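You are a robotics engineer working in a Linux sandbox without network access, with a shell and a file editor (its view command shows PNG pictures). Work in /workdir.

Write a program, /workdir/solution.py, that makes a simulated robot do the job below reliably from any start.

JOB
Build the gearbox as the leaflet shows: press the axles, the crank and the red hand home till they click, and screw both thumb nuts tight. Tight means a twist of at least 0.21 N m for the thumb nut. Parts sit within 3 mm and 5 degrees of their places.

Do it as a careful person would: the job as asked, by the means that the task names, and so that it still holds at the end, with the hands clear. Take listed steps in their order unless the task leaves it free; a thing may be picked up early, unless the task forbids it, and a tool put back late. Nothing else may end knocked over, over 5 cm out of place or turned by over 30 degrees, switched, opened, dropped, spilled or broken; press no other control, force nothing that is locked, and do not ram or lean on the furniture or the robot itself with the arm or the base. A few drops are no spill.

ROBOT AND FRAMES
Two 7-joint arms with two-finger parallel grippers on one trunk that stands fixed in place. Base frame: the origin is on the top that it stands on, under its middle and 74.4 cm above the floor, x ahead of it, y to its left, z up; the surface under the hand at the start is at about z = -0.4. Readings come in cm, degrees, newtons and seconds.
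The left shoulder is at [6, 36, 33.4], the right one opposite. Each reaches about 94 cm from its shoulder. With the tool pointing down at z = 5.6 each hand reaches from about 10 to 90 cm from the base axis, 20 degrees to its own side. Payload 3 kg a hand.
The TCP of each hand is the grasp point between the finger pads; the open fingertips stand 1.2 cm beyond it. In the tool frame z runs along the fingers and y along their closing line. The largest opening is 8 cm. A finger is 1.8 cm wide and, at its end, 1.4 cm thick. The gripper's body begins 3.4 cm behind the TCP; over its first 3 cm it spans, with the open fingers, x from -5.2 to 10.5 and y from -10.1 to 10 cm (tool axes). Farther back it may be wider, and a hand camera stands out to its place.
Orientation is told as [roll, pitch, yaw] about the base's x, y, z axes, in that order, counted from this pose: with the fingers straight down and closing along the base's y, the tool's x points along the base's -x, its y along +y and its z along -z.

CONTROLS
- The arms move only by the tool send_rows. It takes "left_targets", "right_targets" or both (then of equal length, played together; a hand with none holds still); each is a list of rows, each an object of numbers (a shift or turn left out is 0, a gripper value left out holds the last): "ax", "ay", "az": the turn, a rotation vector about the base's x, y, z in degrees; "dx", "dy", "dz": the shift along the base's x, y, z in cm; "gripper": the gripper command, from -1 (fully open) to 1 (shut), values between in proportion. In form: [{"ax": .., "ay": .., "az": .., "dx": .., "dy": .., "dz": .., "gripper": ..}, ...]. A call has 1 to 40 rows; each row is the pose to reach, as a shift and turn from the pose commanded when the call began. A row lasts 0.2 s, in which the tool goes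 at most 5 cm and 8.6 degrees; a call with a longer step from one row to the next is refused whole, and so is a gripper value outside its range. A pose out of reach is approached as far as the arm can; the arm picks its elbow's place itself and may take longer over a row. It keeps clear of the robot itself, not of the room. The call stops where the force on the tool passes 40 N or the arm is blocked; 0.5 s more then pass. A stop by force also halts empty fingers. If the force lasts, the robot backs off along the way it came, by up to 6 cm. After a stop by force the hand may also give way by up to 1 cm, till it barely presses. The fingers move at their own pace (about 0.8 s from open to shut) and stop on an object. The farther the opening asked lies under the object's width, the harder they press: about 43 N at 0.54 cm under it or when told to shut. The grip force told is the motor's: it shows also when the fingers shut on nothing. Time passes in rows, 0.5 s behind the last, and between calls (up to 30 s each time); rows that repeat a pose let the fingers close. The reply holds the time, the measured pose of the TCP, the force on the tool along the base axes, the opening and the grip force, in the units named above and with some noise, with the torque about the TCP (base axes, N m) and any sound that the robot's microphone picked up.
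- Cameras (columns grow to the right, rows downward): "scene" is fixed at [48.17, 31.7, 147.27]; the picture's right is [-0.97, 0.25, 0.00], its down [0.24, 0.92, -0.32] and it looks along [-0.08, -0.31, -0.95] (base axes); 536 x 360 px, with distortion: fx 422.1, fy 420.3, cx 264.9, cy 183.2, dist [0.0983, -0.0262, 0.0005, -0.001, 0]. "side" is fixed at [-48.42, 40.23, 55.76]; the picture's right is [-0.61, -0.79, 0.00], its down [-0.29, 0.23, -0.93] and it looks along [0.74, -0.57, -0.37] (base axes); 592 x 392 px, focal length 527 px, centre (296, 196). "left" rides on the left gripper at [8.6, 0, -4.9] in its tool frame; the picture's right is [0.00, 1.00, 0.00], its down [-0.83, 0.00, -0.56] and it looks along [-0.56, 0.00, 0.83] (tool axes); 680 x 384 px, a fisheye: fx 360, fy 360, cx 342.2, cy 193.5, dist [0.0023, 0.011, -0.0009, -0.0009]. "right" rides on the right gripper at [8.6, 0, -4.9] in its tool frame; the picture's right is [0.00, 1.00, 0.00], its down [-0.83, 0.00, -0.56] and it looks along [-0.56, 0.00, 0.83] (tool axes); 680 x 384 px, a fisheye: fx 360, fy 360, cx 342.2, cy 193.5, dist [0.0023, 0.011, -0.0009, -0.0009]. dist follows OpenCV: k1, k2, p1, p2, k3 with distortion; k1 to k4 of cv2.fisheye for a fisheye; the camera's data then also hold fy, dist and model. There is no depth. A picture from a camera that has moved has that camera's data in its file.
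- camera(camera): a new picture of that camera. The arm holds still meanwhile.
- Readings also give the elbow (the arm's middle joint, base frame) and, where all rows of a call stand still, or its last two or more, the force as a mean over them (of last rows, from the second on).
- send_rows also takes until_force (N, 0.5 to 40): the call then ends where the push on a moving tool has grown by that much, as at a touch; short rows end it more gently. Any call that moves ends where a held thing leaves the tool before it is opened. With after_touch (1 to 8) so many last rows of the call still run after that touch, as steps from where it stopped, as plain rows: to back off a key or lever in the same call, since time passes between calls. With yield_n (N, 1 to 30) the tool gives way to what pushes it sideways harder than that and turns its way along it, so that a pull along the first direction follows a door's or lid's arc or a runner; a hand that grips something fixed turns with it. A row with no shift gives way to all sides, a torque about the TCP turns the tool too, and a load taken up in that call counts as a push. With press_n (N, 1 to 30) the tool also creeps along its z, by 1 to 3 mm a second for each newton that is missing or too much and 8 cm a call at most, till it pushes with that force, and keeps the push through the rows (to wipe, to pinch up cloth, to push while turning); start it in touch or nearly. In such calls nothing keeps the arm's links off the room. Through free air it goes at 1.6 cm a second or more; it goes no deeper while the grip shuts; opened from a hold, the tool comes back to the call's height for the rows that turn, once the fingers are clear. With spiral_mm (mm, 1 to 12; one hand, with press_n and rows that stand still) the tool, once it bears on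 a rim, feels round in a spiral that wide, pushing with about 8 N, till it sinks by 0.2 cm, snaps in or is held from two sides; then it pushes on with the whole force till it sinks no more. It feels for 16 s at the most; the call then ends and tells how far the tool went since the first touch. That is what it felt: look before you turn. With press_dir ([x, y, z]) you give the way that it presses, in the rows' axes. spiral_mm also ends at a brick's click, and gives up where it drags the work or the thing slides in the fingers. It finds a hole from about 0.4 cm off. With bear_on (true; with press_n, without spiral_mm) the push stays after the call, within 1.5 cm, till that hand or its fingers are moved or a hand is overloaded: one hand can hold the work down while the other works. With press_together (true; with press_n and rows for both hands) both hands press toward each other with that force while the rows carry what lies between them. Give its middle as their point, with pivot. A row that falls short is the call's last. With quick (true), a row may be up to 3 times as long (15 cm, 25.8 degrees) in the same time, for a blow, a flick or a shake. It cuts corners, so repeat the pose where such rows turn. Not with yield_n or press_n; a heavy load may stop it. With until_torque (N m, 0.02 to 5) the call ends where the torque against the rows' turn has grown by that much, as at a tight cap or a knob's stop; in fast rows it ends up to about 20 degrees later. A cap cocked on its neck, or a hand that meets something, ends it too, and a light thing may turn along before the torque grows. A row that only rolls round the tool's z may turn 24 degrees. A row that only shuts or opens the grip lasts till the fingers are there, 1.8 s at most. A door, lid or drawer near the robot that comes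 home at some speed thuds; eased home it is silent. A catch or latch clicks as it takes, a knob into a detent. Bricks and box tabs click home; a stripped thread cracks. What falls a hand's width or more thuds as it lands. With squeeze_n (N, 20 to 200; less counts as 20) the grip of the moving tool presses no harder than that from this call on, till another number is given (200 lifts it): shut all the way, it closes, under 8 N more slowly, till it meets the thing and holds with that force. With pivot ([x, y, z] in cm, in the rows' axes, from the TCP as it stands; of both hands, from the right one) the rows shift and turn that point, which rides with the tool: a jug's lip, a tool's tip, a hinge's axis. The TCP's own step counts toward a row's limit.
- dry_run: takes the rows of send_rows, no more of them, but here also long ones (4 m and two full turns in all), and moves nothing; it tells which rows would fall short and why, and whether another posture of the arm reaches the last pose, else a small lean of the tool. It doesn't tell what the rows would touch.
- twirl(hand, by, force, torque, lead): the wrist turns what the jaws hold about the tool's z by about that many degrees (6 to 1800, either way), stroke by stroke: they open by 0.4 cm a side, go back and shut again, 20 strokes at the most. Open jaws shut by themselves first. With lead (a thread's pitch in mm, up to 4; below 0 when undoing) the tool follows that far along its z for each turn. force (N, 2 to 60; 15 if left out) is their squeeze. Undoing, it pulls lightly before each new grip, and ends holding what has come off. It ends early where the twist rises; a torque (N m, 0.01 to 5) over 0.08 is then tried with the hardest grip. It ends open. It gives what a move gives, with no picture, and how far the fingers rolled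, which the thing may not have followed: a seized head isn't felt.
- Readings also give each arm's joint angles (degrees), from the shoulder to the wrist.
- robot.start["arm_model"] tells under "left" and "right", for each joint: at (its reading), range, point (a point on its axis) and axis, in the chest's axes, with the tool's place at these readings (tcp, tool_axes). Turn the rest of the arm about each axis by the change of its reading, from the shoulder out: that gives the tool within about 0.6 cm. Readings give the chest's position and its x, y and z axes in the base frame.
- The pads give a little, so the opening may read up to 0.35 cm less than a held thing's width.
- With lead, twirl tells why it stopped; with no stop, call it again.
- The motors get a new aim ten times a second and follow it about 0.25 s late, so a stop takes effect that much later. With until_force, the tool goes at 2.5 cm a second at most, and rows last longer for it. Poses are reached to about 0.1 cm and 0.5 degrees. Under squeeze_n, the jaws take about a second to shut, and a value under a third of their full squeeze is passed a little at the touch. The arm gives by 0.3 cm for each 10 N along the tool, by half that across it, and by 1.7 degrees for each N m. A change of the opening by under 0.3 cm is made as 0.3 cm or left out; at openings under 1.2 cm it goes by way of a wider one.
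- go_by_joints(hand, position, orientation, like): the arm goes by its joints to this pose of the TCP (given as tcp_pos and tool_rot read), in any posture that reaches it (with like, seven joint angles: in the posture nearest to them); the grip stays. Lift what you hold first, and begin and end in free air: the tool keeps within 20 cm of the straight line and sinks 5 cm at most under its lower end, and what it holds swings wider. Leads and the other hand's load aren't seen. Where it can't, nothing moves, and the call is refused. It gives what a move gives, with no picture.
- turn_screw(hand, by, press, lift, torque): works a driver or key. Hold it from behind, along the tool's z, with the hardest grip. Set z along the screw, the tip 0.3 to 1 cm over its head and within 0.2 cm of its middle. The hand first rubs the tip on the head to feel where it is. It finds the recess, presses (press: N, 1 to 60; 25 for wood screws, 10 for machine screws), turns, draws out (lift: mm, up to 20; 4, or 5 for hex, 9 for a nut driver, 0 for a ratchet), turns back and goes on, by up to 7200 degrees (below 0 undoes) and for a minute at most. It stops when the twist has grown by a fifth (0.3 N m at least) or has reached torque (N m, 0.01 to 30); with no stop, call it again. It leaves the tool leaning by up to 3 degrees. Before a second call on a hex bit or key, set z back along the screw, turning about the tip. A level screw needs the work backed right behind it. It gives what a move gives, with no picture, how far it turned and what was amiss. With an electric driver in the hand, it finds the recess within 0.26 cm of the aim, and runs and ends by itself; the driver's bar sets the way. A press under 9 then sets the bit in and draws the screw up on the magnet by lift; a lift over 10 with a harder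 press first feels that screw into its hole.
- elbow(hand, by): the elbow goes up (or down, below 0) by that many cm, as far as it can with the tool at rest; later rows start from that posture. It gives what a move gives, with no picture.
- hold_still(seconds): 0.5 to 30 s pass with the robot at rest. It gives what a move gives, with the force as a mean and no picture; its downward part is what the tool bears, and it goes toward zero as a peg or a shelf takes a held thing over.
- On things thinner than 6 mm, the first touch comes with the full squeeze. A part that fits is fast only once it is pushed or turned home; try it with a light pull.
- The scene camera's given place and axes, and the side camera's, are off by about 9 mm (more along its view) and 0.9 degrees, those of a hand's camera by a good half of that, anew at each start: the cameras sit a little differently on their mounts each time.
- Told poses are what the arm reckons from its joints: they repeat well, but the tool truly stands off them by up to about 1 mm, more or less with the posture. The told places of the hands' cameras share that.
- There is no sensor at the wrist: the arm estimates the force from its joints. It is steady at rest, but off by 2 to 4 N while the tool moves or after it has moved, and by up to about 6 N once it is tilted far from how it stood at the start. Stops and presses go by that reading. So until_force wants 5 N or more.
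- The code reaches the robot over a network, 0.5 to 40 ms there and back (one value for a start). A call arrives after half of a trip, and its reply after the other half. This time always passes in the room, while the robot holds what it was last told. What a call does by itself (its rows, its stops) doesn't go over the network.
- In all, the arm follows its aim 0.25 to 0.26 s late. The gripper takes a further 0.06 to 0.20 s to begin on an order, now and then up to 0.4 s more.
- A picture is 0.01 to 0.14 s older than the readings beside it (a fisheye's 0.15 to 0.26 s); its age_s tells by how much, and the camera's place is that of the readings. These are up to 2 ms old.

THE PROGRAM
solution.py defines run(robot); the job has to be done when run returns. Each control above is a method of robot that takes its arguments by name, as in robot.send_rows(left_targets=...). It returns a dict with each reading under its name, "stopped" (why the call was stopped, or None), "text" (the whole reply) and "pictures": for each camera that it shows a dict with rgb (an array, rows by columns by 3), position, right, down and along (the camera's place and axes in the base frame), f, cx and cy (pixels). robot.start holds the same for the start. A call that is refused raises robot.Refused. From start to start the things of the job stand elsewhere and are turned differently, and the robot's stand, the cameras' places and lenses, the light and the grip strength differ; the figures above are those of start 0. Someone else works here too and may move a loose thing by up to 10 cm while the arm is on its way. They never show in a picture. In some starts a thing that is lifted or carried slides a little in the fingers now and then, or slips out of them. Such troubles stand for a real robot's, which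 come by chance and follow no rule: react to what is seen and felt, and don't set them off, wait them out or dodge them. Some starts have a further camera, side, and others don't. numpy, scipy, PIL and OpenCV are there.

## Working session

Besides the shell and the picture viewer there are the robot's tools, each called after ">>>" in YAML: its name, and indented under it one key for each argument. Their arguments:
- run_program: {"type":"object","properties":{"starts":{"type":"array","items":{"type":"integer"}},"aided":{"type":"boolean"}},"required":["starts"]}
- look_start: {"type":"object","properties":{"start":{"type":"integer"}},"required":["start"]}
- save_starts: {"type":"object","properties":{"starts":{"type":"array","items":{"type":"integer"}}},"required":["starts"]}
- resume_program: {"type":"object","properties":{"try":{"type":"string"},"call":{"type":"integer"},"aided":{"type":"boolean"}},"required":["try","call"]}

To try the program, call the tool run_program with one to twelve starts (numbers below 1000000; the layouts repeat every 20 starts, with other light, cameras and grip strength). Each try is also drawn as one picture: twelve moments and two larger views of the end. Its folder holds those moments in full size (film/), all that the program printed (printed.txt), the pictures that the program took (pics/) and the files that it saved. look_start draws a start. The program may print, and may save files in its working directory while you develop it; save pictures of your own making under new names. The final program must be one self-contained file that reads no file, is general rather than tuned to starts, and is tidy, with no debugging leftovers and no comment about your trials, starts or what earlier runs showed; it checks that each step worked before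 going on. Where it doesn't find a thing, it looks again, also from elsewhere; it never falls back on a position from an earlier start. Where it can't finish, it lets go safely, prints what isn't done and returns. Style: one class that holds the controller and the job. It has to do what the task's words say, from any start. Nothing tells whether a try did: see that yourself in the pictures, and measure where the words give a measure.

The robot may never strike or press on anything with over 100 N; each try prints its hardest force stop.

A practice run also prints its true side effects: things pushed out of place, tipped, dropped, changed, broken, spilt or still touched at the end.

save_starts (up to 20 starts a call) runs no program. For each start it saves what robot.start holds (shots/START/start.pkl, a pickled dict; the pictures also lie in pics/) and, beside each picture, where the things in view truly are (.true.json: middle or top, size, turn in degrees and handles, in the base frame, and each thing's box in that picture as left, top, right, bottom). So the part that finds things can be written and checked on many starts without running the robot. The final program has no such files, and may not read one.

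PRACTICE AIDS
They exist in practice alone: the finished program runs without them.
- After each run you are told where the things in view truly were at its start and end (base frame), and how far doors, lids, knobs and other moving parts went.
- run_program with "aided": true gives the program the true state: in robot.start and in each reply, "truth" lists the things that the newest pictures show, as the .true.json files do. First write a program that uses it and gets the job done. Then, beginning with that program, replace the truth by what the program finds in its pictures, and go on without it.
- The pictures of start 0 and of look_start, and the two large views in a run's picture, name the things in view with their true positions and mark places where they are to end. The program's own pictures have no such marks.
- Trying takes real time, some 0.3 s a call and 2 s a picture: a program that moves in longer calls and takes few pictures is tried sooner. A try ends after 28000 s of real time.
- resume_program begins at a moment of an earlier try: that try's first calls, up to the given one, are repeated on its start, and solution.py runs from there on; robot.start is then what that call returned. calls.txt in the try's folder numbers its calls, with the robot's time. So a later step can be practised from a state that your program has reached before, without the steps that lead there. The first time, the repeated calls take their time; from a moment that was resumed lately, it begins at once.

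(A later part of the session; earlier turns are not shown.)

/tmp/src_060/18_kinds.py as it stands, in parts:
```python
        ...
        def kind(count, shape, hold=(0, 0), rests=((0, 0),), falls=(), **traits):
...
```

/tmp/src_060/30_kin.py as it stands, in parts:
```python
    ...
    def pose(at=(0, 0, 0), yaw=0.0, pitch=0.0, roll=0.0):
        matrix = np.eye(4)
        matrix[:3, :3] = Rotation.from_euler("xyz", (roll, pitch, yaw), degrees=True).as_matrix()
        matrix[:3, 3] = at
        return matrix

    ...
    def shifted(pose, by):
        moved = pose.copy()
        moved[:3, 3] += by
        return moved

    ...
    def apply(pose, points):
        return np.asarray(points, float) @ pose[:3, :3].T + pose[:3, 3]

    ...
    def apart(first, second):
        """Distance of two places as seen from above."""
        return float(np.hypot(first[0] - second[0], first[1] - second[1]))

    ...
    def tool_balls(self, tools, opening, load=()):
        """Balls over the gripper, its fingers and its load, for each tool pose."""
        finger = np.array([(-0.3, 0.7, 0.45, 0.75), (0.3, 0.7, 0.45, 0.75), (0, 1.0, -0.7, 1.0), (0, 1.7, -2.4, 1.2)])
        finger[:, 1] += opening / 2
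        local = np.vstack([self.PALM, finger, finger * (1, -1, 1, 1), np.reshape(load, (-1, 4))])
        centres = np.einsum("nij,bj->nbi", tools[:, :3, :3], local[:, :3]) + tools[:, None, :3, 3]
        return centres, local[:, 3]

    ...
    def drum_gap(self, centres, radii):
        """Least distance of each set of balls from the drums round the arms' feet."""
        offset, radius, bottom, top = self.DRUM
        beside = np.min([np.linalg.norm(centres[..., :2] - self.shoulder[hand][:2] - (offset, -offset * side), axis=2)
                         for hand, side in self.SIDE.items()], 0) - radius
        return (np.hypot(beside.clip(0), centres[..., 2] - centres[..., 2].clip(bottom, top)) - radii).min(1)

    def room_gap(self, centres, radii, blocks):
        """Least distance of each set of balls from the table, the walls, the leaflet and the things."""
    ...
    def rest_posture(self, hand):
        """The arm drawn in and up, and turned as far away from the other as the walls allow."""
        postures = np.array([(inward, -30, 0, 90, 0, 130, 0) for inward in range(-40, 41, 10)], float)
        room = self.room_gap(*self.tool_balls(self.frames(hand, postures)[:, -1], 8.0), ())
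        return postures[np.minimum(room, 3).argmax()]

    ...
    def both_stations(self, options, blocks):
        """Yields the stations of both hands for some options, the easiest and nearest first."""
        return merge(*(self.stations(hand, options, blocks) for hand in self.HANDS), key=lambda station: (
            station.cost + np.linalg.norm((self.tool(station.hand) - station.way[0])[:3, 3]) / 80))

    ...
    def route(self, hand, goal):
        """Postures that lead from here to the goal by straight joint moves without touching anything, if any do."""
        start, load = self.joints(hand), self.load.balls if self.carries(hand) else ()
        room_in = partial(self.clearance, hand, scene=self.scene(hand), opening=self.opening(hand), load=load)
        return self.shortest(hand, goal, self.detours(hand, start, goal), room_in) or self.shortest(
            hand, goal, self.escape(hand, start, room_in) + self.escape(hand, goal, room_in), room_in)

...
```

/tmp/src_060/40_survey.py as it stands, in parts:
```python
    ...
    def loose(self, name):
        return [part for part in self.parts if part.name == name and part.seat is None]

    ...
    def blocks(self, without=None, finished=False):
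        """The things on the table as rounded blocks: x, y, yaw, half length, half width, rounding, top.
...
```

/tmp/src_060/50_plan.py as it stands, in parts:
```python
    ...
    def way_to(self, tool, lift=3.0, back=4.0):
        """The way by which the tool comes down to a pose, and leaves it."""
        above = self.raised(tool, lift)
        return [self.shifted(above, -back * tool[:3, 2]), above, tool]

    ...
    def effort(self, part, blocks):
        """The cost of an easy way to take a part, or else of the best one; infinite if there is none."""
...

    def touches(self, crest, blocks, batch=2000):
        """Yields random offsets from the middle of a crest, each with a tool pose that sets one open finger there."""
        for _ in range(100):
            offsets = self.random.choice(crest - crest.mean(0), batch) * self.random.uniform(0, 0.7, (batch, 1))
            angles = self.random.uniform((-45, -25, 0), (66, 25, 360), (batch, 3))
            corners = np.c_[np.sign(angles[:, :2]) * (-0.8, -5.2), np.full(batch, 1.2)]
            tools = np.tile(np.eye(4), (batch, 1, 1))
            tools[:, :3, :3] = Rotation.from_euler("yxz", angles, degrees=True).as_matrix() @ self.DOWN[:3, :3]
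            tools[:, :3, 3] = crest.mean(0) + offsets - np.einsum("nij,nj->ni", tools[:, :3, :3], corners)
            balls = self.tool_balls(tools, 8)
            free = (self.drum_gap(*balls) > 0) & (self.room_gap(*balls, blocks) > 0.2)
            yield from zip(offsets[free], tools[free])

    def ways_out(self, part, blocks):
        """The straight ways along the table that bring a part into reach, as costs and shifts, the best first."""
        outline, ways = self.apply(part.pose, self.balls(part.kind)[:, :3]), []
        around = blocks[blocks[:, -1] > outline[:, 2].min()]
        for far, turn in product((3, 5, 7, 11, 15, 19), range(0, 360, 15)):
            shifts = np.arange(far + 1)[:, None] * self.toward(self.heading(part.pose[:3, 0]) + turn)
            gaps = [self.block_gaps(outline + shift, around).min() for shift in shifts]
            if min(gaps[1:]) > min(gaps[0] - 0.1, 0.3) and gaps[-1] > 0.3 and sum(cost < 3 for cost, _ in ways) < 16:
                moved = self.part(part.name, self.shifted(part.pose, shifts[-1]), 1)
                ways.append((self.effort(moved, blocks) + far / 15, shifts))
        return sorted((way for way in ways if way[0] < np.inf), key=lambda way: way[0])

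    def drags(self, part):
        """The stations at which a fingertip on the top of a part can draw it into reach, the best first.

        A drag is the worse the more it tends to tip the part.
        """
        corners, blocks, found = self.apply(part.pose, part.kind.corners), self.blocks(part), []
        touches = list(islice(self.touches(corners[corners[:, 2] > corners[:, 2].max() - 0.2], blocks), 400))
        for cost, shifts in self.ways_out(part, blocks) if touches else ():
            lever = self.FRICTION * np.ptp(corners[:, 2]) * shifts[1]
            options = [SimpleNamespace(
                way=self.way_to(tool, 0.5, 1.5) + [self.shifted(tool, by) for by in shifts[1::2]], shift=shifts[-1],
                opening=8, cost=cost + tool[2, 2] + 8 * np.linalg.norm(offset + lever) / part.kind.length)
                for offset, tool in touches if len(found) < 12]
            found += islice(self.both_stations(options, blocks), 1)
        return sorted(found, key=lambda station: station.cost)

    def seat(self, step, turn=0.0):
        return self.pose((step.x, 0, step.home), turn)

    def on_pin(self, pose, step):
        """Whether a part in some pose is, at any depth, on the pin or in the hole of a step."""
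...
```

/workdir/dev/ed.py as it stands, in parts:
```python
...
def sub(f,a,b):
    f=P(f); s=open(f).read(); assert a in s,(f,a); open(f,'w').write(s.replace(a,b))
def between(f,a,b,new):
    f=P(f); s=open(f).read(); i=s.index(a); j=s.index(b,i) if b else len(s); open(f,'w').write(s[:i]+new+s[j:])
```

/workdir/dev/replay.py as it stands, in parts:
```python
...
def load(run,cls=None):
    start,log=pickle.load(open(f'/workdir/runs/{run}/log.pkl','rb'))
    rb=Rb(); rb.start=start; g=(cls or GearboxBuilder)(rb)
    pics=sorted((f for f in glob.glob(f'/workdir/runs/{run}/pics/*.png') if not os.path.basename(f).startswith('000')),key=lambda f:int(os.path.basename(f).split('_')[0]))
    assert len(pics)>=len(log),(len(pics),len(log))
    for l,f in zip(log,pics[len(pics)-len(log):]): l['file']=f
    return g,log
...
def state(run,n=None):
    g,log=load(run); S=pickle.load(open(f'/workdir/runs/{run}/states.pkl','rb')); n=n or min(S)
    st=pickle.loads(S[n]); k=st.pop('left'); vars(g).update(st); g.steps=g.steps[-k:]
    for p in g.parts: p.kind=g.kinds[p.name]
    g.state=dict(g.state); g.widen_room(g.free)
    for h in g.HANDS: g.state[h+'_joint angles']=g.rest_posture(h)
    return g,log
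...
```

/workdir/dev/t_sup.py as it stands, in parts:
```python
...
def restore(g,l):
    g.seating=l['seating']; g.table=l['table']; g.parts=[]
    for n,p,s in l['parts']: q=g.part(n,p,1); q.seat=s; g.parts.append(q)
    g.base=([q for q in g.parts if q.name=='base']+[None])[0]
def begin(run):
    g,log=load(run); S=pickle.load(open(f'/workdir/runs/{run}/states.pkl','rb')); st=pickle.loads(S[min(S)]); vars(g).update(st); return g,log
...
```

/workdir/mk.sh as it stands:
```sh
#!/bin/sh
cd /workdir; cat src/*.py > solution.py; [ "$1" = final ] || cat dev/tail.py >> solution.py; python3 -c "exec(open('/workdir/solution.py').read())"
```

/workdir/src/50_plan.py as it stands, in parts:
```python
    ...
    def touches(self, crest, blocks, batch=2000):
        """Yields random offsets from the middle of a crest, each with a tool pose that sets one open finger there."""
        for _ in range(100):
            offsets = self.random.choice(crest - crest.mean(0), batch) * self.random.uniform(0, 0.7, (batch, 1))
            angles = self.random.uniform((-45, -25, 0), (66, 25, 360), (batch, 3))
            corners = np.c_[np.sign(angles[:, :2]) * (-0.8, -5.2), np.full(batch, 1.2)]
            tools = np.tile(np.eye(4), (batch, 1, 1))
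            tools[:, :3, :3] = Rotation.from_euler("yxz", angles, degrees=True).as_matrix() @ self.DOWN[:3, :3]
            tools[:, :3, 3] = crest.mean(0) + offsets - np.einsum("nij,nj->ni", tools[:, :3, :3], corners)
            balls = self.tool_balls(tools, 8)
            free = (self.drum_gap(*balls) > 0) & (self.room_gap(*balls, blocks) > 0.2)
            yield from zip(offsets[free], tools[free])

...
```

```bash
cd /workdir; ls dev; cat dev/off.py; for f in dev/t_drag*.py; do echo "== $f"; cat $f; done | head -120
```

```text
aid.py
base.py
collect.py
cond.py
ed.py
fresh.py
fresh_drop.py
fresh_dry.py
fresh_hook.py
fresh_state.py
geo.py
kin.py
lg.sh
mont.py
nuts.py
nuts2.py
nuts3.py
off.py
ov.sh
patch.py
presses.py
raw.py
replay.py
resume.txt
seq.py
sum.sh
t_body.py
t_collar.py
t_drag.py
t_drag2.py
t_drag3.py
t_drop.py
t_drop2.py
t_dry.py
t_dry2.py
t_find.py
t_from.py
t_hand.py
t_hit.py
t_id.py
t_iou.py
t_lean.py
t_loc.py
t_plan.py
t_plan2.py
t_plan3.py
t_route.py
t_route2.py
t_slide.py
t_sup.py
t_x.py
tail.py
why.py
import pickle,numpy as np,sys,cv2,glob,time
sys.path.insert(0,'/workdir/dev')
np.set_printoptions(suppress=True,linewidth=200,precision=3)
exec(''.join(open(f).read() for f in sorted(glob.glob('/workdir/src/*.py'))))
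STARTS=[s for s in range(20) if s!=9]
class Rb:
    class Refused(Exception): pass
def blank(st=None):
    g=GearboxBuilder.__new__(GearboxBuilder); g.seating={h:np.eye(4) for h in g.HANDS}
    return g
def data(s): return pickle.load(open(f'/workdir/data/views{s}.pkl','rb'))
PAL=dict(grey=(200,200,200),blue=(0,0,255),green=(0,200,0),brown=(140,60,140),orange=(255,130,0),red=(255,0,0),brass=(255,255,0),black=(0,130,130),steel=(255,120,255))
def classes(g,v):
    im=np.zeros_like(v.rgb); im[g.mask(v,'wood')>0]=(50,40,30)
    for c,col in PAL.items(): im[g.mask(v,c)>0]=col
    return im
def sheet(ims,cols,out='/workdir/v/a.png',scale=1):
    h=max(i.shape[0] for i in ims); w=max(i.shape[1] for i in ims)
    W=np.zeros((h*((len(ims)+cols-1)//cols),w*cols,3),'uint8')
    for i,im in enumerate(ims): W[i//cols*h:i//cols*h+im.shape[0],i%cols*w:i%cols*w+im.shape[1]]=im
    if scale!=1: W=cv2.resize(W,None,fx=scale,fy=scale,interpolation=cv2.INTER_AREA if scale<1 else cv2.INTER_CUBIC)
    cv2.imwrite(out,W[...,::-1])
def draw(g,v,shape,pose,im=None,k=1,col=(0,255,0),reach=None):
    im=cv2.resize(v.rgb,None,fx=k,fy=k,interpolation=cv2.INTER_CUBIC) if im is None else im
    cam=np.linalg.inv(pose)@g.camera(v)
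    def dots(P,c):
        for p in ((P+.5)*k-.5).round().astype(int):
            if 0<=p[0]<im.shape[1] and 0<=p[1]<im.shape[0]: im[p[1],p[0]]=c
    for c,sol in shape.items(): dots(g.outline(v,sol,cam)[1],col)
    if reach:
        e=g.edges(v,shape,cam,reach); dots(e[e[:,8]>.5][:,5:7],(255,0,255))
    return im
def crop(g,v,shape,pose,size=240,reach=None,pad=8,text='',frame=None,gain=True):
    P=g.project(v,g.apply(pose,np.vstack([np.vstack(s) for s in (frame or shape).values()])))
    c=(P.min(0)+P.max(0))/2; half=np.ptp(P,axis=0).max()/2+pad; k=size/2/half
    im=cv2.warpAffine(v.rgb,np.array([[k,0,size/2-k*c[0]],[0,k,size/2-k*c[1]]]),(size,size),flags=cv2.INTER_CUBIC)
    if gain: im=np.clip(im*(110/max(im.mean(),20)),0,255).astype('uint8')
    cam=np.linalg.inv(pose)@g.camera(v)
    def dots(P,col):
        for p in ((P-c)*k+size/2).round().astype(int):
            if 0<=p[0]<size and 0<=p[1]<size: im[p[1],p[0]]=col
    for cc,sol in shape.items(): dots(g.outline(v,sol,cam)[1],(0,255,255))
    if reach:
        e=g.edges(v,shape,cam,reach); dots(e[e[:,8]>.5][:,5:7],(255,0,255))
    im=im[::-1,::-1].copy(); cv2.putText(im,text,(2,11),0,.38,(255,255,255)); return im
from scipy.spatial import cKDTree
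def measure(g,groups,fn,q,free,spread,reaches=(3,3,2,2),verbose=True):
    """groups: list of [views,pose]; poses float by spread; q[free] shared."""
    q=np.array(q,float); sp=np.array(spread,float); idx=np.flatnonzero(sp>0)
    for reach in reaches:
        A=np.eye(len(free))*1.; b=np.zeros(len(free)); allr=[]
        for G in groups:
            Jq=[];Jp=[];R=[]
            for v in G[0]:
                cam=np.linalg.inv(G[1])@g.camera(v)
                for c in fn(q):
                    e=g.edges(v,{c:fn(q)[c]},cam,reach); e=e[e[:,8]>.5]
                    if not len(e): continue
                    def d(qq):
                        _,P,N=g.outline(v,fn(qq)[c],cam); k=cKDTree(P).query(e[:,5:7])[1]; return ((P[k]-e[:,5:7])*N[k]).sum(1)
                    r=-e[:,7]; R.append(r); cols=[]
                    for j in free:
                        dq=np.zeros(len(q)); dq[j]=.04
                        same=all(np.array_equal(x,y) for x,y in zip(fn(q+dq)[c],fn(q)[c]))
                        cols.append(r*0 if same else (d(q+dq)-d(q-dq))/.08)
                    Jq.append(np.array(cols).T); cols=[]
                    for j in idx:
                        by=np.zeros(6); by[j]=1e-3
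                        cols.append((((g.project(v,e[:,:3],np.linalg.inv(g.nudged(G[1],by))@g.camera(v))-e[:,5:7])*e[:,3:5]).sum(1)-r)/1e-3)
                    Jp.append(np.array(cols).T)
            if not R: G[2:]=[None]; continue
            Jq=np.vstack(Jq);Jp=np.vstack(Jp);R=np.concatenate(R); w=1/(1+(R/(reach/3))**2); allr.append(R)
            Hpp=np.linalg.inv(Jp.T*w@Jp+np.diag(10/sp[idx]**2)); Hqp=Jq.T*w@Jp
            A+=Jq.T*w@Jq-Hqp@Hpp@Hqp.T; b+=Jq.T@(w*R)-Hqp@Hpp@(Jp.T@(w*R)); G[2:]=[(Hpp,Hqp,Jp.T@(w*R))]
        dq=-np.linalg.solve(A,b); q[free]+=dq
        for G in groups:
            if G[2] is None: continue
            Hpp,Hqp,gp=G[2]; by=np.zeros(6); by[idx]=-Hpp@(gp+Hqp.T@dq); G[1]=g.nudged(G[1],by)
        if verbose: print(q.round(3),np.median(abs(np.concatenate(allr))).round(3))
    return q
def crop2(g,v,shape,pose,size=120,text='',pad=8,reach=None):
    u=SimpleNamespace(**{**vars(v),'rgb':classes(g,v)}); return np.vstack([crop(g,v,{},pose,size,None,pad,text,shape),crop(g,u,shape,pose,size,None,pad,gain=False)])
== dev/t_drag.py
from t_sup import *
from multiprocessing import Pool
def setup(run):
    if run.startswith('02'): return layout(run)
    g,log=begin(run); restore(g,log[-1]); g.state=dict(g.state)
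    for h in g.HANDS: g.state[h+'_joint angles']=g.rest_posture(h)
    return g
def test(a):
    run,at=a; g=setup(run); part=min(g.loose('short collar'),key=lambda p:min(g.apart(p.pose[:3,3],s) for s in g.shoulder.values()))
    foot=min(g.shoulder.values(),key=lambda s:g.apart(part.pose[:3,3],s))
    if at: part.pose[:2,3]=(foot+at[0]*g.toward(at[1]))[:2]
    t=time.time()
    if g.effort(part,g.blocks(part))<np.inf: return f'{run} {at} in reach'
    d=next(iter(g.drags(part)),None)
    return f"{run} {at} {d and (d.hand,d.shift.round(),round(float(d.cost),1),(g.apply(d.way[2],[(-.8*np.sign(-d.way[2][2,0]*-1),s,1.2) for s in (5.2,-5.2)])-part.pose[:3,3])[:,:2].round(1).tolist(),Rotation.from_matrix((d.way[0]@g.DOWN)[:3,:3]).as_euler('yxz',degrees=True).round())} {time.time()-t:.0f}s"
if __name__=='__main__':
    for o in Pool(2).imap(test,[('027_start31',None)]+[('043_start107',(r,b)) for r in (11.3,10.6,10.1) for b in (90,50,0,-50)]): print(o,flush=True)
== dev/t_drag2.py
from t_drag import *
import inspect,textwrap
src=open('/workdir/src/30_kin.py').read(); i=src.index('    def clearance'); j=src.index('    def scene')
exec(textwrap.dedent(src[i:j]).replace('def clearance','def parts_of').replace('return np.min([','return np.array([').replace('- 1.0], 0)','- 1.0])'))
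for run,at in (('027_start31',None),('043_start107',(11.3,-50))):
  g=setup(run); part=min(g.loose('short collar'),key=lambda p:min(g.apart(p.pose[:3,3],s) for s in g.shoulder.values()))
  if at: part.pose[:2,3]=(g.shoulder['right']+at[0]*g.toward(at[1]))[:2]
  b=g.blocks(part); print(part.pose[:3,3],g.table,g.base.pose[:3,3],g.walls[g.walls[:,1]<-.7])
  print('drum room armroom tool-trunk wrist-trunk tool-other arm-other tool-mast arm-mast')
  for h in g.HANDS:
    sc=g.scene(h,b); R=[]
    for o,d in zip(g.fingertips(part.pose[:3,3]+(0,0,1)),product(range(0, 360, 15), g.TILTS + (64,), (0, 10, -10, 22, -22))):
        J=g.postures(h,o.way[-1])[0]; J=J[g.usable(h,J)]
        if len(J):
            c=parts_of(g,h,J,sc,o.opening); k=c.min(0).argmax(); B=g.tool_balls(np.array(o.way),o.opening); R.append((c[:,k].min(),d,c[:,k].round(1),g.drum_gap(*B).round(1),g.room_gap(*B,b).round(1)))
    for r in sorted(R,key=lambda r:-r[0])[:5]: print(h,*r[1:])
== dev/t_drag3.py
from t_drag import *
g=setup('027_start31'); part=min(g.loose('short collar'),key=lambda p:g.apart(p.pose[:3,3],g.shoulder['left'])); b=g.blocks(part)
rad=g.toward(g.heading(part.pose[:3,3]-g.shoulder['left'])); rng=np.random.default_rng(0)
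D=rng.uniform((0,-45,-30),(360,70,30),(60000,3))
for out in (0,.5):
    T=np.array([g.pose(part.pose[:3,3]+(0,0,1)+out*rad,y,roll=r)@g.pose(pitch=t)@g.DOWN@g.pose((.8*np.sign(t),5.2*np.sign(r),-1.2)) for y,t,r in D])
    C,R=g.tool_balls(T,8); d=g.drum_gap(C,R); ok=np.flatnonzero(d>-.1); room=g.room_gap(C[ok],R,b); s=np.minimum(d[ok]*2,room-.2)
    print(out,len(ok),(s>0).sum())
    for k in s.argsort()[::-1][:8]: print(D[ok[k]].round(),d[ok[k]].round(2),room[k].round(2))
for dx in range(-10,7,2): print(dx,*['X' if g.in_reach(g.part(part.name,g.shifted(part.pose,(dx,dy,0)),1),b) else '.' for dy in range(-10,13,2)])
```

```bash
cd /workdir; cat dev/t_sup.py | head -20; cat > dev/t_drag4.py <<'E'
from t_sup import *
from multiprocessing import Pool
def setup(n=156):
    g,log=begin('059_start1071'); restore(g,[l for l in log if l['n']==n][0]); g.state=dict(g.state)
    S=pickle.load(open('/workdir/runs/059_start1071/states.pkl','rb')); st=pickle.loads(S[min(S)])
    for k in 'wood margin free walls backward'.split(): setattr(g,k,st[k])
    for h in g.HANDS: g.state[h+'_joint angles']=g.rest_posture(h)
    return g
def test(a):
    at,seed,axles=a; g=setup(); g.random=np.random.default_rng(seed)
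    part=min(g.loose('short collar'),key=lambda p:g.apart(p.pose[:3,3],g.shoulder['left'])); part.pose[:2,3]=at
    for p,s in zip(g.loose('axle')*axles,g.steps): p.seat=g.seat(s)
    t=time.time(); b=g.blocks(part)
    if g.effort(part,b)<np.inf: return f'{at} in reach'
    out=[]
    for d in g.drags(part)[:4]:
        out.append(f"   {d.hand} {d.shift[:2].round()} cost {d.cost:.1f} {Rotation.from_matrix((d.way[0]@g.DOWN)[:3,:3]).as_euler('yxz',degrees=True).round()} room {g.room_gap(*g.tool_balls(np.array(d.way[2:]),8),b).round(1)} route {len(g.route(d.hand,d.joints))}")
    return f"{a} {time.time()-t:.0f}s\n"+'\n'.join(out)
if __name__=='__main__':
    for o in Pool(2).imap(test,[(at,s,ax) for at in ((13.35,28),(13.1,28.1),(12.9,28.1)) for s,ax in ((0,0),(1,0),(2,1))]): print(o,flush=True)
E
cd dev; OMP_NUM_THREADS=1 python3 t_drag4.py
```

```text
from replay import *
def restore(g,l):
    g.seating=l['seating']; g.table=l['table']; g.parts=[]
    for n,p,s in l['parts']: q=g.part(n,p,1); q.seat=s; g.parts.append(q)
    g.base=([q for q in g.parts if q.name=='base']+[None])[0]
def begin(run):
    g,log=load(run); S=pickle.load(open(f'/workdir/runs/{run}/states.pkl','rb')); st=pickle.loads(S[min(S)]); vars(g).update(st); return g,log
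if __name__=='__main__':
  g,log=begin(sys.argv[1])
  for l in log:
    if l['by'].startswith('sight_base') and l['n']<int(sys.argv[2]):
        restore(g,l); v=mk(g,l); B=g.base.pose; sh=g.shape(g.base.kind,B); t=time.time()
        if l['held'] is not None: sh['cover']=sh.get('cover',[])+[g.apply(np.linalg.inv(B)@l['tool']@l['held'],s) for s in g.solids(g.kinds[l['cur']].shape)]
        sp=(0.3,0.3,0.1,0,0,0.7); P0=g.fit([v],g.base.kind.shape,B,sp,(6,3,2)); P=g.fit([v],sh,B,sp,(6,3,2)); t=time.time()-t
        def tr(d):
            Q=P@g.pose(d); return g.support(v,sh,g.fit([v],sh,Q,sp,(6,3,2)))
        print(l['n'],l['cur'],l['held'] is not None,g.difference(P,P0)[[0,1,5]].round(2),round(g.support(v,sh,P),2),np.round([tr(d) for d in ((1,0,0),(-2,0,0),(5.45,0,0),(0,1,0),(0,-3,0))],2),f'{t:.1f}s')
((13.35, 28), 0, 0) 44s
   left [7. 1.] cost 6.4 [ 48.   7. -73.] room [0.3 0.3 0.3 0.3 0.3] route 3
   left [ 5. -0.] cost 6.5 [ 48.   7. -73.] room [0.3 0.3 0.3 0.3] route 3
   left [5. 1.] cost 6.6 [ 48.   7. -73.] room [0.3 0.3 0.3 0.3] route 3
   left [ 5. -2.] cost 6.7 [ 48.   7. -73.] room [0.3 0.3 0.3 0.3] route 3
((13.35, 28), 1, 0) 42s
   left [7. 1.] cost 5.5 [ 52. -16.  -1.] room [0.4 0.4 0.4 0.4 0.4] route 3
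   left [5. 1.] cost 5.8 [ 52. -16.  -1.] room [0.4 0.4 0.4 0.4] route 3
   left [6. 3.] cost 6.0 [ 52. -16.  -1.] room [0.4 0.4 0.4 0.4 0.4] route 3
   left [ 5. -0.] cost 6.0 [ 52. -16.  -1.] room [0.4 0.4 0.4 0.4] route 3
((13.35, 28), 2, 1) 46s

((13.1, 28.1), 0, 0) 46s

((13.1, 28.1), 1, 0) 47s
   left [7. 1.] cost 7.3 [ 51. -15.  -1.] room [0.4 0.4 0.4 0.4 0.4] route 3
   left [ 5. -2.] cost 7.4 [ 51. -15.  -1.] room [0.4 0.4 0.4 0.4] route 3
   left [ 2. -2.] cost 7.4 [ 51. -15.  -1.] room [0.4 0.4 0.4] route 3
   left [ 5. -0.] cost 7.5 [ 51. -15.  -1.] room [0.4 0.4 0.4 0.4] route 3
((13.1, 28.1), 2, 1) 12s

((12.9, 28.1), 0, 0) 45s

((12.9, 28.1), 1, 0) 45s

((12.9, 28.1), 2, 1) 12s
```

```bash
cd /workdir; cat > dev/t_drag5.py <<'E'
from t_drag4 import *
def gaps(g,P,top,b):
    # P: pitch, roll, yaw, dx, dy, opening, fy
    out=[]
    tools=np.tile(np.eye(4),(len(P),1,1)); tools[:,:3,:3]=Rotation.from_euler('yxz',P[:,:3],degrees=True).as_matrix()@g.DOWN[:3,:3]
    corners=np.c_[np.sign(P[:,:2])*(-.8,-(OP/2+1.2)),np.full(len(P),1.2)]
    tools[:,:3,3]=top+np.c_[P[:,3:5],np.zeros(len(P))]-np.einsum('nij,nj->ni',tools[:,:3,:3],corners)
    B=g.tool_balls(tools,OP); return g.drum_gap(*B),g.room_gap(*B,b),tools
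g=setup(); part=min(g.loose('short collar'),key=lambda p:g.apart(p.pose[:3,3],g.shoulder['left'])); b=g.blocks(part); rng=np.random.default_rng(0)
for at in ((13.35,28),(12.9,28.1)):
  top=np.r_[at,part.pose[2,3]+1]
  for OP in (8,4,0):
    print(at,OP)
    for yaw in range(0,360,45):
      for sg in (1,-1):
        P=rng.uniform((0,-30,yaw,-.6,-.6),(75,30,yaw+45,.6,.6),(300,5))*(sg,1,1,1,1)
        for k in range(14):
            P[:,3:5]*=np.minimum(1,.63/np.linalg.norm(P[:,3:5],axis=1))[:,None]; P[:,2]=P[:,2].clip(yaw,yaw+45)
            d,r,T=gaps(g,P,top,b); s=np.minimum(r,1.2)+5*np.minimum(d,0); o=s.argsort()[::-1][:20]; best=(P[o[0]].round(1),d[o[0]].round(2),r[o[0]].round(2)); t=T[o[0]]
            P=np.repeat(P[o],15,0)+rng.normal(0,1,(300,5))*(6,6,8,.2,.2)*.8**k
        if best[1]>-.05 and best[2]>.15:
            print('   ',*best,[s.hand for s in g.both_stations([SimpleNamespace(way=g.way_to(g.shifted(t,(.05,-.05,0)),.5,1.5),opening=OP,cost=0)],b)],[s.hand for s in g.both_stations([SimpleNamespace(way=[g.shifted(t,(.05,-.05,0))],opening=OP,cost=0)],b)],flush=True)
E
cd dev; OMP_NUM_THREADS=1 python3 t_drag5.py
```

```text
(13.35, 28) 8
    [ 47.8 -14.2   0.    0.6  -0.1] 0.0 0.82 ['right', 'left'] ['right', 'left']
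    [-26.6  -9.4 109.1   0.5  -0.4] 0.01 1.23 ['right'] ['right']
    [-22.8  -0.3 116.4   0.6  -0.3] 0.04 1.24 ['right'] ['right']
    [-23.    1.1 151.7   0.5  -0.3] 0.07 1.28 ['right'] ['right']
    [-24.7   5.1 152.5   0.3  -0.6] 0.06 1.28 ['right'] ['right']
    [ 43.1  11.2 270.    0.4  -0.5] 0.04 1.21 [] []
    [ 42.5  10.6 270.2   0.4  -0.5] 0.01 1.22 [] []
    [ 47.9 -14.2 360.    0.6  -0.1] 0.0 0.8 ['right', 'left'] ['right', 'left']
(13.35, 28) 4
    [ 43.7   0.8 270.    0.2  -0.6] 0.0 0.42 [] []
    [ 42.9   0.4 273.4   0.5  -0.3] 0.01 0.47 [] []
    [ 43.3  -0.6 354.4   0.6  -0.2] 0.01 0.46 ['right', 'left'] ['right', 'left']
(13.35, 28) 0
(12.9, 28.1) 8
    [ 53.5 -16.    0.    0.6  -0.2] 0.01 0.24 ['left', 'right'] ['right', 'left']
    [-31.6  -8.2 112.3   0.4  -0.5] -0.0 0.29 [] ['right']
    [-41.5 -40.9 128.6   0.4  -0.5] 0.02 0.75 [] []
    [-31.6   8.4 149.4   0.4  -0.5] -0.0 0.31 [] ['right']
    [-43.   41.6 143.5   0.5  -0.4] 0.01 0.59 [] ['right', 'left']
    [ 44.    9.3 270.    0.3  -0.5] 0.01 0.97 [] []
    [ 44.    9.2 270.    0.3  -0.5] 0.01 0.97 [] []
    [ 51.2 -14.5 358.    0.6  -0.2] -0.0 0.42 ['left', 'right'] ['left', 'right']
(12.9, 28.1) 4
    [ 45.6   0.2 270.    0.4  -0.5] -0.0 0.16 [] []
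    [ 45.6   0.  271.8   0.5  -0.3] -0.01 0.16 [] []
(12.9, 28.1) 0
```

```bash
cd /workdir; cat dev/ed.py; cat > /tmp/e.py <<'E'
f='/workdir/src/50_plan.py'; s=open(f).read()
i=s.index('    def touches('); j=s.index('    def ways_out(')
s=s[:i]+'''    def touches(self, crest, blocks, count=600):
        """Offsets from the middle of a crest, and tool poses that set one open finger there.

        They start at random, and each wanders on until the tool has room enough.
        """
        def drawn():
            return np.c_[self.random.uniform((-45, -25, -90), (66, 25, 450), (count, 3)),
                         0.7 * self.random.choice(crest - crest.mean(0), count)]

        def tools_at(values):
            corners = np.c_[np.sign(values[:, :2]) * (-0.8, -5.2), np.full(count, 1.2)]
            tools = np.tile(np.eye(4), (count, 1, 1))
            tools[:, :3, :3] = Rotation.from_euler("yxz", values[:, :3], degrees=True).as_matrix() @ self.DOWN[:3, :3]
            tools[:, :3, 3] = crest.mean(0) + values[:, 3:] - np.einsum("nij,nj->ni", tools[:, :3, :3], corners)
            return tools

        best, most = drawn(), np.full(count, -np.inf)
        for stride in np.geomspace(0.8, 0.06, 120):
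            trial = best + self.random.uniform(0, stride, (count, 2)).repeat(3, 1) * (drawn() - best)
            balls = self.tool_balls(tools_at(trial), 8)
            room = np.minimum(self.room_gap(*balls, blocks), 1) + 5 * np.minimum(self.drum_gap(*balls) - 0.05, 0)
            best[room > most], most = trial[room > most], np.maximum(room, most)
        return best[most > 0.2, 3:], tools_at(best)[most > 0.2]

'''+s[j:]
i=s.index('    def drags('); j=s.index('    def seat(')
s=s[:i]+'''    def drags(self, part):
        """The stations at which a fingertip on the top of a part can draw it into reach, the best first.

        A drag is the worse the more it tends to tip the part, and the closer the tool passes by other things.
        """
        corners, blocks, found = self.apply(part.pose, part.kind.corners), self.blocks(part), []
        offsets, tools = self.touches(corners[corners[:, 2] > corners[:, 2].max() - 0.2], blocks)
        centres, radii = self.tool_balls(tools, 8)
        for cost, shifts in self.ways_out(part, blocks) if len(tools) else ():
            tipping = np.linalg.norm(offsets + self.FRICTION * np.ptp(corners[:, 2]) * shifts[1], axis=1)
            room = np.min([self.room_gap(centres + by, radii, blocks) for by in shifts[::2]], 0)
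            costs = cost + tools[:, 2, 2] + 8 * tipping / part.kind.length + 10 * np.maximum(1 - room, 0)
            options = [SimpleNamespace(way=self.way_to(tool, 0.5, 1.5) + [self.shifted(tool, by) for by in shifts[1::2]],
                                       shift=shifts[-1], opening=8, cost=each) for tool, each in zip(tools, costs)]
            found += islice(self.both_stations(options, blocks), 1)
            if len(found) == 12:
                break
        return sorted(found, key=lambda station: station.cost)

'''+s[j:]
open(f,'w').write(s)
E
python3 /tmp/e.py; awk 'length>120{print FILENAME": "FNR}' src/*.py; cd dev; OMP_NUM_THREADS=1 python3 t_drag4.py
```

```text
def P(f): return f if '/' in f else f'/workdir/src/{f}.py'
def sub(f,a,b):
    f=P(f); s=open(f).read(); assert a in s,(f,a); open(f,'w').write(s.replace(a,b))
def between(f,a,b,new):
    f=P(f); s=open(f).read(); i=s.index(a); j=s.index(b,i) if b else len(s); open(f,'w').write(s[:i]+new+s[j:])
src/50_plan.py: 134
((13.35, 28), 0, 0) 40s
   left [5. 1.] cost 11.0 [ 41.   8. -85.] room [0.7 0.7 0.7 0.7] route 2
   left [ 5. -2.] cost 11.6 [ 41.   8. -85.] room [0.7 0.7 0.7 0.2] route 2
   left [7. 1.] cost 11.7 [ 43.   6. -82.] room [0.4 0.4 0.4 0.4 0.4] route 3
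   left [ 5. -0.] cost 11.9 [ 43.   6. -82.] room [0.4 0.4 0.4 0.4] route 3
((13.35, 28), 1, 0) 41s
   left [7. 1.] cost 13.2 [ 52. -14.  -1.] room [0.3 0.3 0.3 0.3 0.3] route 3
   left [5. 1.] cost 13.4 [ 52. -14.  -1.] room [0.3 0.3 0.3 0.3] route 3
   left [ 5. -0.] cost 13.5 [ 52. -14.  -1.] room [0.3 0.3 0.3 0.3] route 3
   left [6. 3.] cost 13.7 [ 52. -14.  -1.] room [0.3 0.3 0.3 0.3 0.3] route 3
((13.35, 28), 2, 1) 37s

((13.1, 28.1), 0, 0) 38s

((13.1, 28.1), 1, 0) 38s

((13.1, 28.1), 2, 1) 5s

((12.9, 28.1), 0, 0) 38s

((12.9, 28.1), 1, 0) 37s

((12.9, 28.1), 2, 1) 4s
```

```bash
cd /workdir; cat > /tmp/e.py <<'E'
import sys; sys.path.insert(0,'/workdir/dev')
from ed import *
between('50_plan','    def touches(','    def ways_out(','''    def touches(self, crest, blocks, count=1500):
        """Offsets from the middle of a crest, and tool poses that set one open finger there.

        The tool's angles start at random, and wander on until it has room enough.
        """
        offsets = self.random.choice(crest - crest.mean(0), count) * np.minimum(self.random.random((count, 1)), 0.7)

        def tools_at(angles):
            corners = np.c_[np.sign(angles[:, :2]) * (-0.8, -5.2), np.full(count, 1.2)]
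            tools = np.tile(np.eye(4), (count, 1, 1))
            tools[:, :3, :3] = Rotation.from_euler("yxz", angles, degrees=True).as_matrix() @ self.DOWN[:3, :3]
            tools[:, :3, 3] = crest.mean(0) + offsets - np.einsum("nij,nj->ni", tools[:, :3, :3], corners)
            return tools

        best, most = self.random.uniform((-45, -25, 0), (66, 25, 360), (count, 3)), np.full(count, -np.inf)
        for stride in np.geomspace(12, 1, 80):
            trial = self.random.normal(best, (stride, stride, 2 * stride)).clip((-45, -25, -np.inf), (66, 25, np.inf))
            balls = self.tool_balls(tools_at(trial), 8)
            room = np.minimum(self.room_gap(*balls, blocks), 1) + 2 * np.minimum(self.drum_gap(*balls) - 0.05, 0)
            best[room > most], most = trial[room > most], np.maximum(room, most)
        kept = np.argsort(-most)[:min((most > 0.2).sum(), 400)]
        return offsets[kept], tools_at(best)[kept]

''')
sub('50_plan','''            options = [SimpleNamespace(way=self.way_to(tool, 0.5, 1.5) + [self.shifted(tool, by) for by in shifts[1::2]],
                                       shift=shifts[-1], opening=8, cost=each) for tool, each in zip(tools, costs)]
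''','''            ways = [self.way_to(tool, 0.5, 1.5) + [self.shifted(tool, by) for by in shifts[1::2]] for tool in tools]
            options = [SimpleNamespace(way=way, shift=shifts[-1], opening=8, cost=its) for way, its in zip(ways, costs)]
''')
E
python3 /tmp/e.py; awk 'length>120{print FILENAME": "FNR}' src/*.py; cd dev; cat > t_drag6.py <<'E'
from t_drag4 import *
g=setup(); part=min(g.loose('short collar'),key=lambda p:g.apart(p.pose[:3,3],g.shoulder['left'])); b=g.blocks(part)
for at in ((13.35,28),(13.1,28.1)):
    part.pose[:2,3]=at; c=g.apply(part.pose,part.kind.corners); t=time.time()
    O,T=g.touches(c[c[:,2]>c[:,2].max()-.2],b); print(at,len(O),round(time.time()-t))
    B=g.tool_balls(T,8); d=g.drum_gap(*B); r=g.room_gap(*B,b)
    for k in range(min(len(O),25)): print('  ',O[k][:2].round(1),Rotation.from_matrix((T[k]@g.DOWN)[:3,:3]).as_euler('yxz',degrees=True).round(),d[k].round(2),r[k].round(2))
    print([(round(c,1),s[-1][:2].round().tolist()) for c,s in g.ways_out(part,b)])
E
OMP_NUM_THREADS=1 python3 t_drag6.py | sed 's/np.float64//g'
```

```text
(13.35, 28) 220 7
   [ 0.6 -0.1] [ 44.  10. -87.] 0.13 1.02
   [ 0.4 -0.5] [-24.   1. 151.] 0.19 1.03
   [ 0.6 -0.2] [ 44.  10. -88.] 0.17 1.03
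   [ 0.4 -0.4] [-25.   2. 150.] 0.07 1.09
   [ 0.6 -0.2] [-24.   2. 153.] 0.11 1.18
   [ 0.4 -0.5] [ 44.  11. -88.] 0.13 1.06
   [ 0.4 -0.4] [-25.   3. 153.] 0.11 1.02
   [ 0.5 -0.4] [ 43.  11. -89.] 0.09 1.19
   [ 0.5 -0.3] [-25.  -2. 115.] 0.13 1.09
   [ 0.2 -0.4] [ 44.   9. -88.] 0.05 1.02
   [ 0.1 -0.6] [ 43.   9. -90.] 0.17 0.99
   [ 0.5 -0.3] [-27.  -7. 111.] 0.14 0.99
   [ 0.2 -0.6] [-28. -11. 105.] 0.04 1.04
   [ 0.3 -0.2] [ 44.   9. -88.] 0.06 0.98
   [ 0.3 -0.3] [-26.  -3. 113.] 0.07 0.98
   [ 0.4 -0.5] [-30.  13. 158.] 0.04 0.98
   [ 0.3 -0.3] [ 44.  10. -89.] 0.04 0.98
   [ 0.  -0.5] [ 44.   9. -89.] 0.12 0.94
   [ 0.5 -0.4] [ 44.  10. -83.] 0.02 0.99
   [-0.1 -0.5] [ 44.   9. -90.] 0.1 0.93
   [ 0.6 -0.2] [-30.  13. 161.] 0.08 0.93
   [ 0.6 -0.1] [-24.   2. 154.] 0.01 1.14
   [ 0.  -0.6] [ 42.   9. -89.] 0.03 0.94
   [ 0.1 -0.6] [-29.  12. 156.] -0.0 0.99
   [ 0.6 -0.1] [-25.   4. 153.] -0.01 1.02
[((1.9), [1.0, -5.0]), ((2.0), [7.0, 1.0]), ((2.1), [5.0, -0.0]), ((2.1), [-0.0, -5.0]), ((2.2), [2.0, -2.0]), ((2.2), [3.0, -2.0]), ((2.2), [1.0, -3.0]), ((2.2), [5.0, -2.0]), ((2.2), [5.0, 1.0]), ((2.3), [-2.0, -5.0]), ((2.7), [10.0, 5.0]), ((2.9), [6.0, 3.0]), ((2.9), [-19.0, -4.0]), ((3.1), [-8.0, -13.0]), ((3.1), [-17.0, -9.0]), ((3.5), [-13.0, -7.0]), ((3.5), [-2.0, -7.0]), ((3.6), [-8.0, -7.0]), ((3.7), [-4.0, -6.0]), ((3.7), [-10.0, -5.0]), ((3.7), [-5.0, -14.0]), ((3.9), [8.0, 7.0]), ((4.0), [14.0, 13.0]), ((4.1), [-11.0, -10.0]), ((4.1), [8.0, 13.0]), ((4.3), [11.0, 10.0]), ((4.4), [-14.0, -13.0]), ((4.7), [6.0, 18.0]), ((4.9), [-10.0, -16.0])]
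(13.1, 28.1) 128 7
   [ 0.4 -0.5] [ 44.  10. -90.] 0.05 0.99
   [ 0.5 -0.4] [ 44.  10. -89.] 0.04 1.01
   [ 0.5 -0.4] [ 44.  10. -89.] 0.03 1.04
   [ 0.2 -0.6] [ 44.   9. -90.] 0.08 0.95
   [ 0.1 -0.6] [ 44.   9. -90.] 0.09 0.94
   [ 0.5 -0.3] [ 44.   9. -86.] 0.04 0.96
   [ 0.6 -0.1] [ 45.   9. -86.] 0.06 0.89
   [ 0.1 -0.6] [ 45.   9. -89.] 0.16 0.85
   [ 0.6 -0.1] [ 44.   8. -84.] 0.05 0.85
   [ 0.  -0.5] [ 45.   9. -90.] 0.01 0.87
   [ 0.4 -0.5] [-28.  -9. 107.] -0.02 0.94
   [-0.1 -0.6] [ 45.   8. -91.] 0.03 0.83
   [ 0.5 -0.4] [-28.   8. 154.] -0.0 0.89
   [ 0.4 -0.5] [-29. -10. 107.] -0.02 0.93
   [ 0.5 -0.3] [-28.  -7. 110.] -0.03 0.94
   [ 0.2 -0.6] [-27.  -6. 109.] -0.04 0.96
   [ 0.5 -0.4] [-28.  -9. 108.] -0.0 0.86
   [ 0.4 -0.3] [ 44.   8. -85.] 0.03 0.8
   [ 0.6 -0.2] [-27.  -6. 111.] -0.08 0.99
   [ 0.2 -0.6] [-28.  -7. 109.] -0.02 0.85
   [ 0.1 -0.6] [-25.   3. 149.] -0.09 0.98
   [ 0.1 -0.6] [-25.  -1. 112.] -0.1 0.98
   [ 0.4 -0.4] [-26.   4. 151.] -0.11 1.01
   [ 0.2 -0.6] [ 48.  12. -92.] 0.08 0.68
   [ 0.4 -0.5] [-29.  10. 157.] -0.01 0.8
[((2.0), [2.0, -4.0]), ((2.0), [1.0, -5.0]), ((2.0), [5.0, -2.0]), ((2.0), [-0.0, -5.0]), ((2.1), [7.0, 1.0]), ((2.1), [5.0, -0.0]), ((2.1), [-2.0, -7.0]), ((2.2), [2.0, -2.0]), ((2.7), [10.0, 5.0]), ((2.9), [5.0, 1.0]), ((2.9), [-19.0, -4.0]), ((2.9), [6.0, 3.0]), ((3.1), [-17.0, -9.0]), ((3.2), [-8.0, -13.0]), ((3.4), [8.0, 13.0]), ((3.4), [-13.0, -7.0]), ((3.6), [-8.0, -7.0]), ((3.7), [-5.0, -14.0]), ((3.7), [-10.0, -5.0]), ((3.7), [-4.0, -6.0]), ((3.9), [6.0, 9.0]), ((4.1), [-11.0, -10.0]), ((4.4), [-14.0, -13.0]), ((4.4), [8.0, 7.0]), ((4.5), [11.0, 10.0]), ((4.5), [-6.0, -9.0]), ((4.6), [6.0, 18.0]), ((4.8), [14.0, 13.0]), ((4.9), [-10.0, -16.0]), ((5.9), [5.0, 14.0])]
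```

```bash
cd /workdir; cat > /tmp/e.py <<'E'
import sys; sys.path.insert(0,'/workdir/dev')
from ed import *
sub('50_plan','''            balls = self.tool_balls(tools_at(trial), 8)
            room = np.minimum(self.room_gap(*balls, blocks), 1) + 2 * np.minimum(self.drum_gap(*balls) - 0.05, 0)
''','''            centres, radii = self.tool_balls(tools_at(trial), 8)
            room = (np.minimum(self.room_gap(centres, radii, blocks), 1)
                    + 3 * np.minimum(self.drum_gap(centres + (0, 0, 0.5), radii) - 0.05, 0))
''')
E
python3 /tmp/e.py; cd dev;  OMP_NUM_THREADS=1 python3 t_drag4.py
```

```text
((13.35, 28), 0, 0) 45s
   right [7. 1.] cost 7.1 [-28. -11. 106.] room [1.1 1.1 1.1 1.1 0.7] route 3
   right [5. 1.] cost 7.3 [-28. -11. 106.] room [1.1 1.1 1.1 1.1] route 3
   right [ 5. -0.] cost 7.5 [-28. -11. 106.] room [1.1 1.1 1.1 1. ] route 3
   right [ 5. -2.] cost 7.7 [-28. -11. 106.] room [1.1 1.1 1.1 0.3] route 3
((13.35, 28), 1, 0) 47s
   right [7. 1.] cost 7.6 [-28.  -9. 107.] room [1.  1.  0.9 0.9 0.6] route 3
   right [5. 1.] cost 7.8 [-28.  -9. 107.] room [1.  1.  0.9 0.9] route 3
   right [-0. -5.] cost 7.8 [-28.  -9. 107.] room [1.  1.  0.9 0.9] route 3
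   right [ 1. -5.] cost 7.9 [-28.  -9. 107.] room [1.  0.9 0.9 0.9] route 3
((13.35, 28), 2, 1) 40s

((13.1, 28.1), 0, 0) 43s
   left [7. 1.] cost 12.0 [ 50. -14.  -1.] room [0.5 0.5 0.5 0.5 0.5] route 3
   left [ 5. -0.] cost 12.2 [ 50. -14.  -1.] room [0.5 0.5 0.5 0.5] route 3
   left [ 2. -2.] cost 12.3 [ 50. -14.  -1.] room [0.5 0.5 0.5] route 3
   left [ 5. -2.] cost 12.5 [ 50. -14.  -1.] room [0.5 0.5 0.5 0.3] route 3
((13.1, 28.1), 1, 0) 43s
   left [7. 1.] cost 12.0 [ 50. -14.  -1.] room [0.5 0.6 0.6 0.6 0.6] route 3
   left [ 5. -0.] cost 12.3 [ 50. -14.  -1.] room [0.5 0.6 0.6 0.6] route 3
   left [ 2. -2.] cost 12.4 [ 50. -14.  -1.] room [0.5 0.4 0.6] route 3
   left [ 5. -2.] cost 12.6 [ 50. -14.  -1.] room [0.5 0.6 0.6 0.3] route 3
((13.1, 28.1), 2, 1) 7s

((12.9, 28.1), 0, 0) 41s
   left [7. 1.] cost 15.2 [ 53. -16.  -4.] room [0.2 0.2 0.2 0.2 0.2] route 3
   left [ 5. -0.] cost 15.5 [ 53. -16.  -4.] room [0.2 0.2 0.2 0.2] route 3
   left [ 5. -2.] cost 15.5 [ 53. -16.  -4.] room [0.2 0.2 0.2 0.2] route 3
   left [6. 3.] cost 15.8 [ 53. -16.  -4.] room [0.2 0.2 0.2 0.2 0.2] route 3
((12.9, 28.1), 1, 0) 41s
   left [7. 1.] cost 14.9 [ 53. -16.  -3.] room [0.3 0.3 0.3 0.3 0.3] route 3
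   left [ 5. -0.] cost 15.2 [ 53. -16.  -3.] room [0.3 0.3 0.3 0.3] route 3
   left [ 5. -2.] cost 15.2 [ 53. -16.  -3.] room [0.3 0.3 0.3 0.3] route 3
   left [6. 3.] cost 15.4 [ 53. -16.  -3.] room [0.3 0.3 0.3 0.3 0.3] route 3
((12.9, 28.1), 2, 1) 7s
```

```bash
cd /workdir; cat dev/fresh.py; echo "self.skip=set(range(1,20))" > dev/fresh.py; ./mk.sh; tail -n 3 solution.py
```

```text
self.states[self.n]=pickle.dumps(dict({k:getattr(self,k) for k in 'parts base seating table wood margin free walls tints backward'.split()},index=0)); print('STATE',self.n)
    pickle.dump(({k:v for k,v in robot.start.items() if k!='pictures'},g.log),open('log.pkl','wb'))
    pickle.dump(g.states,open('states.pkl','wb'))
    print('END t',g.state['time'],'real',round(time.time()-g.t0)); print(' '*3000)
```

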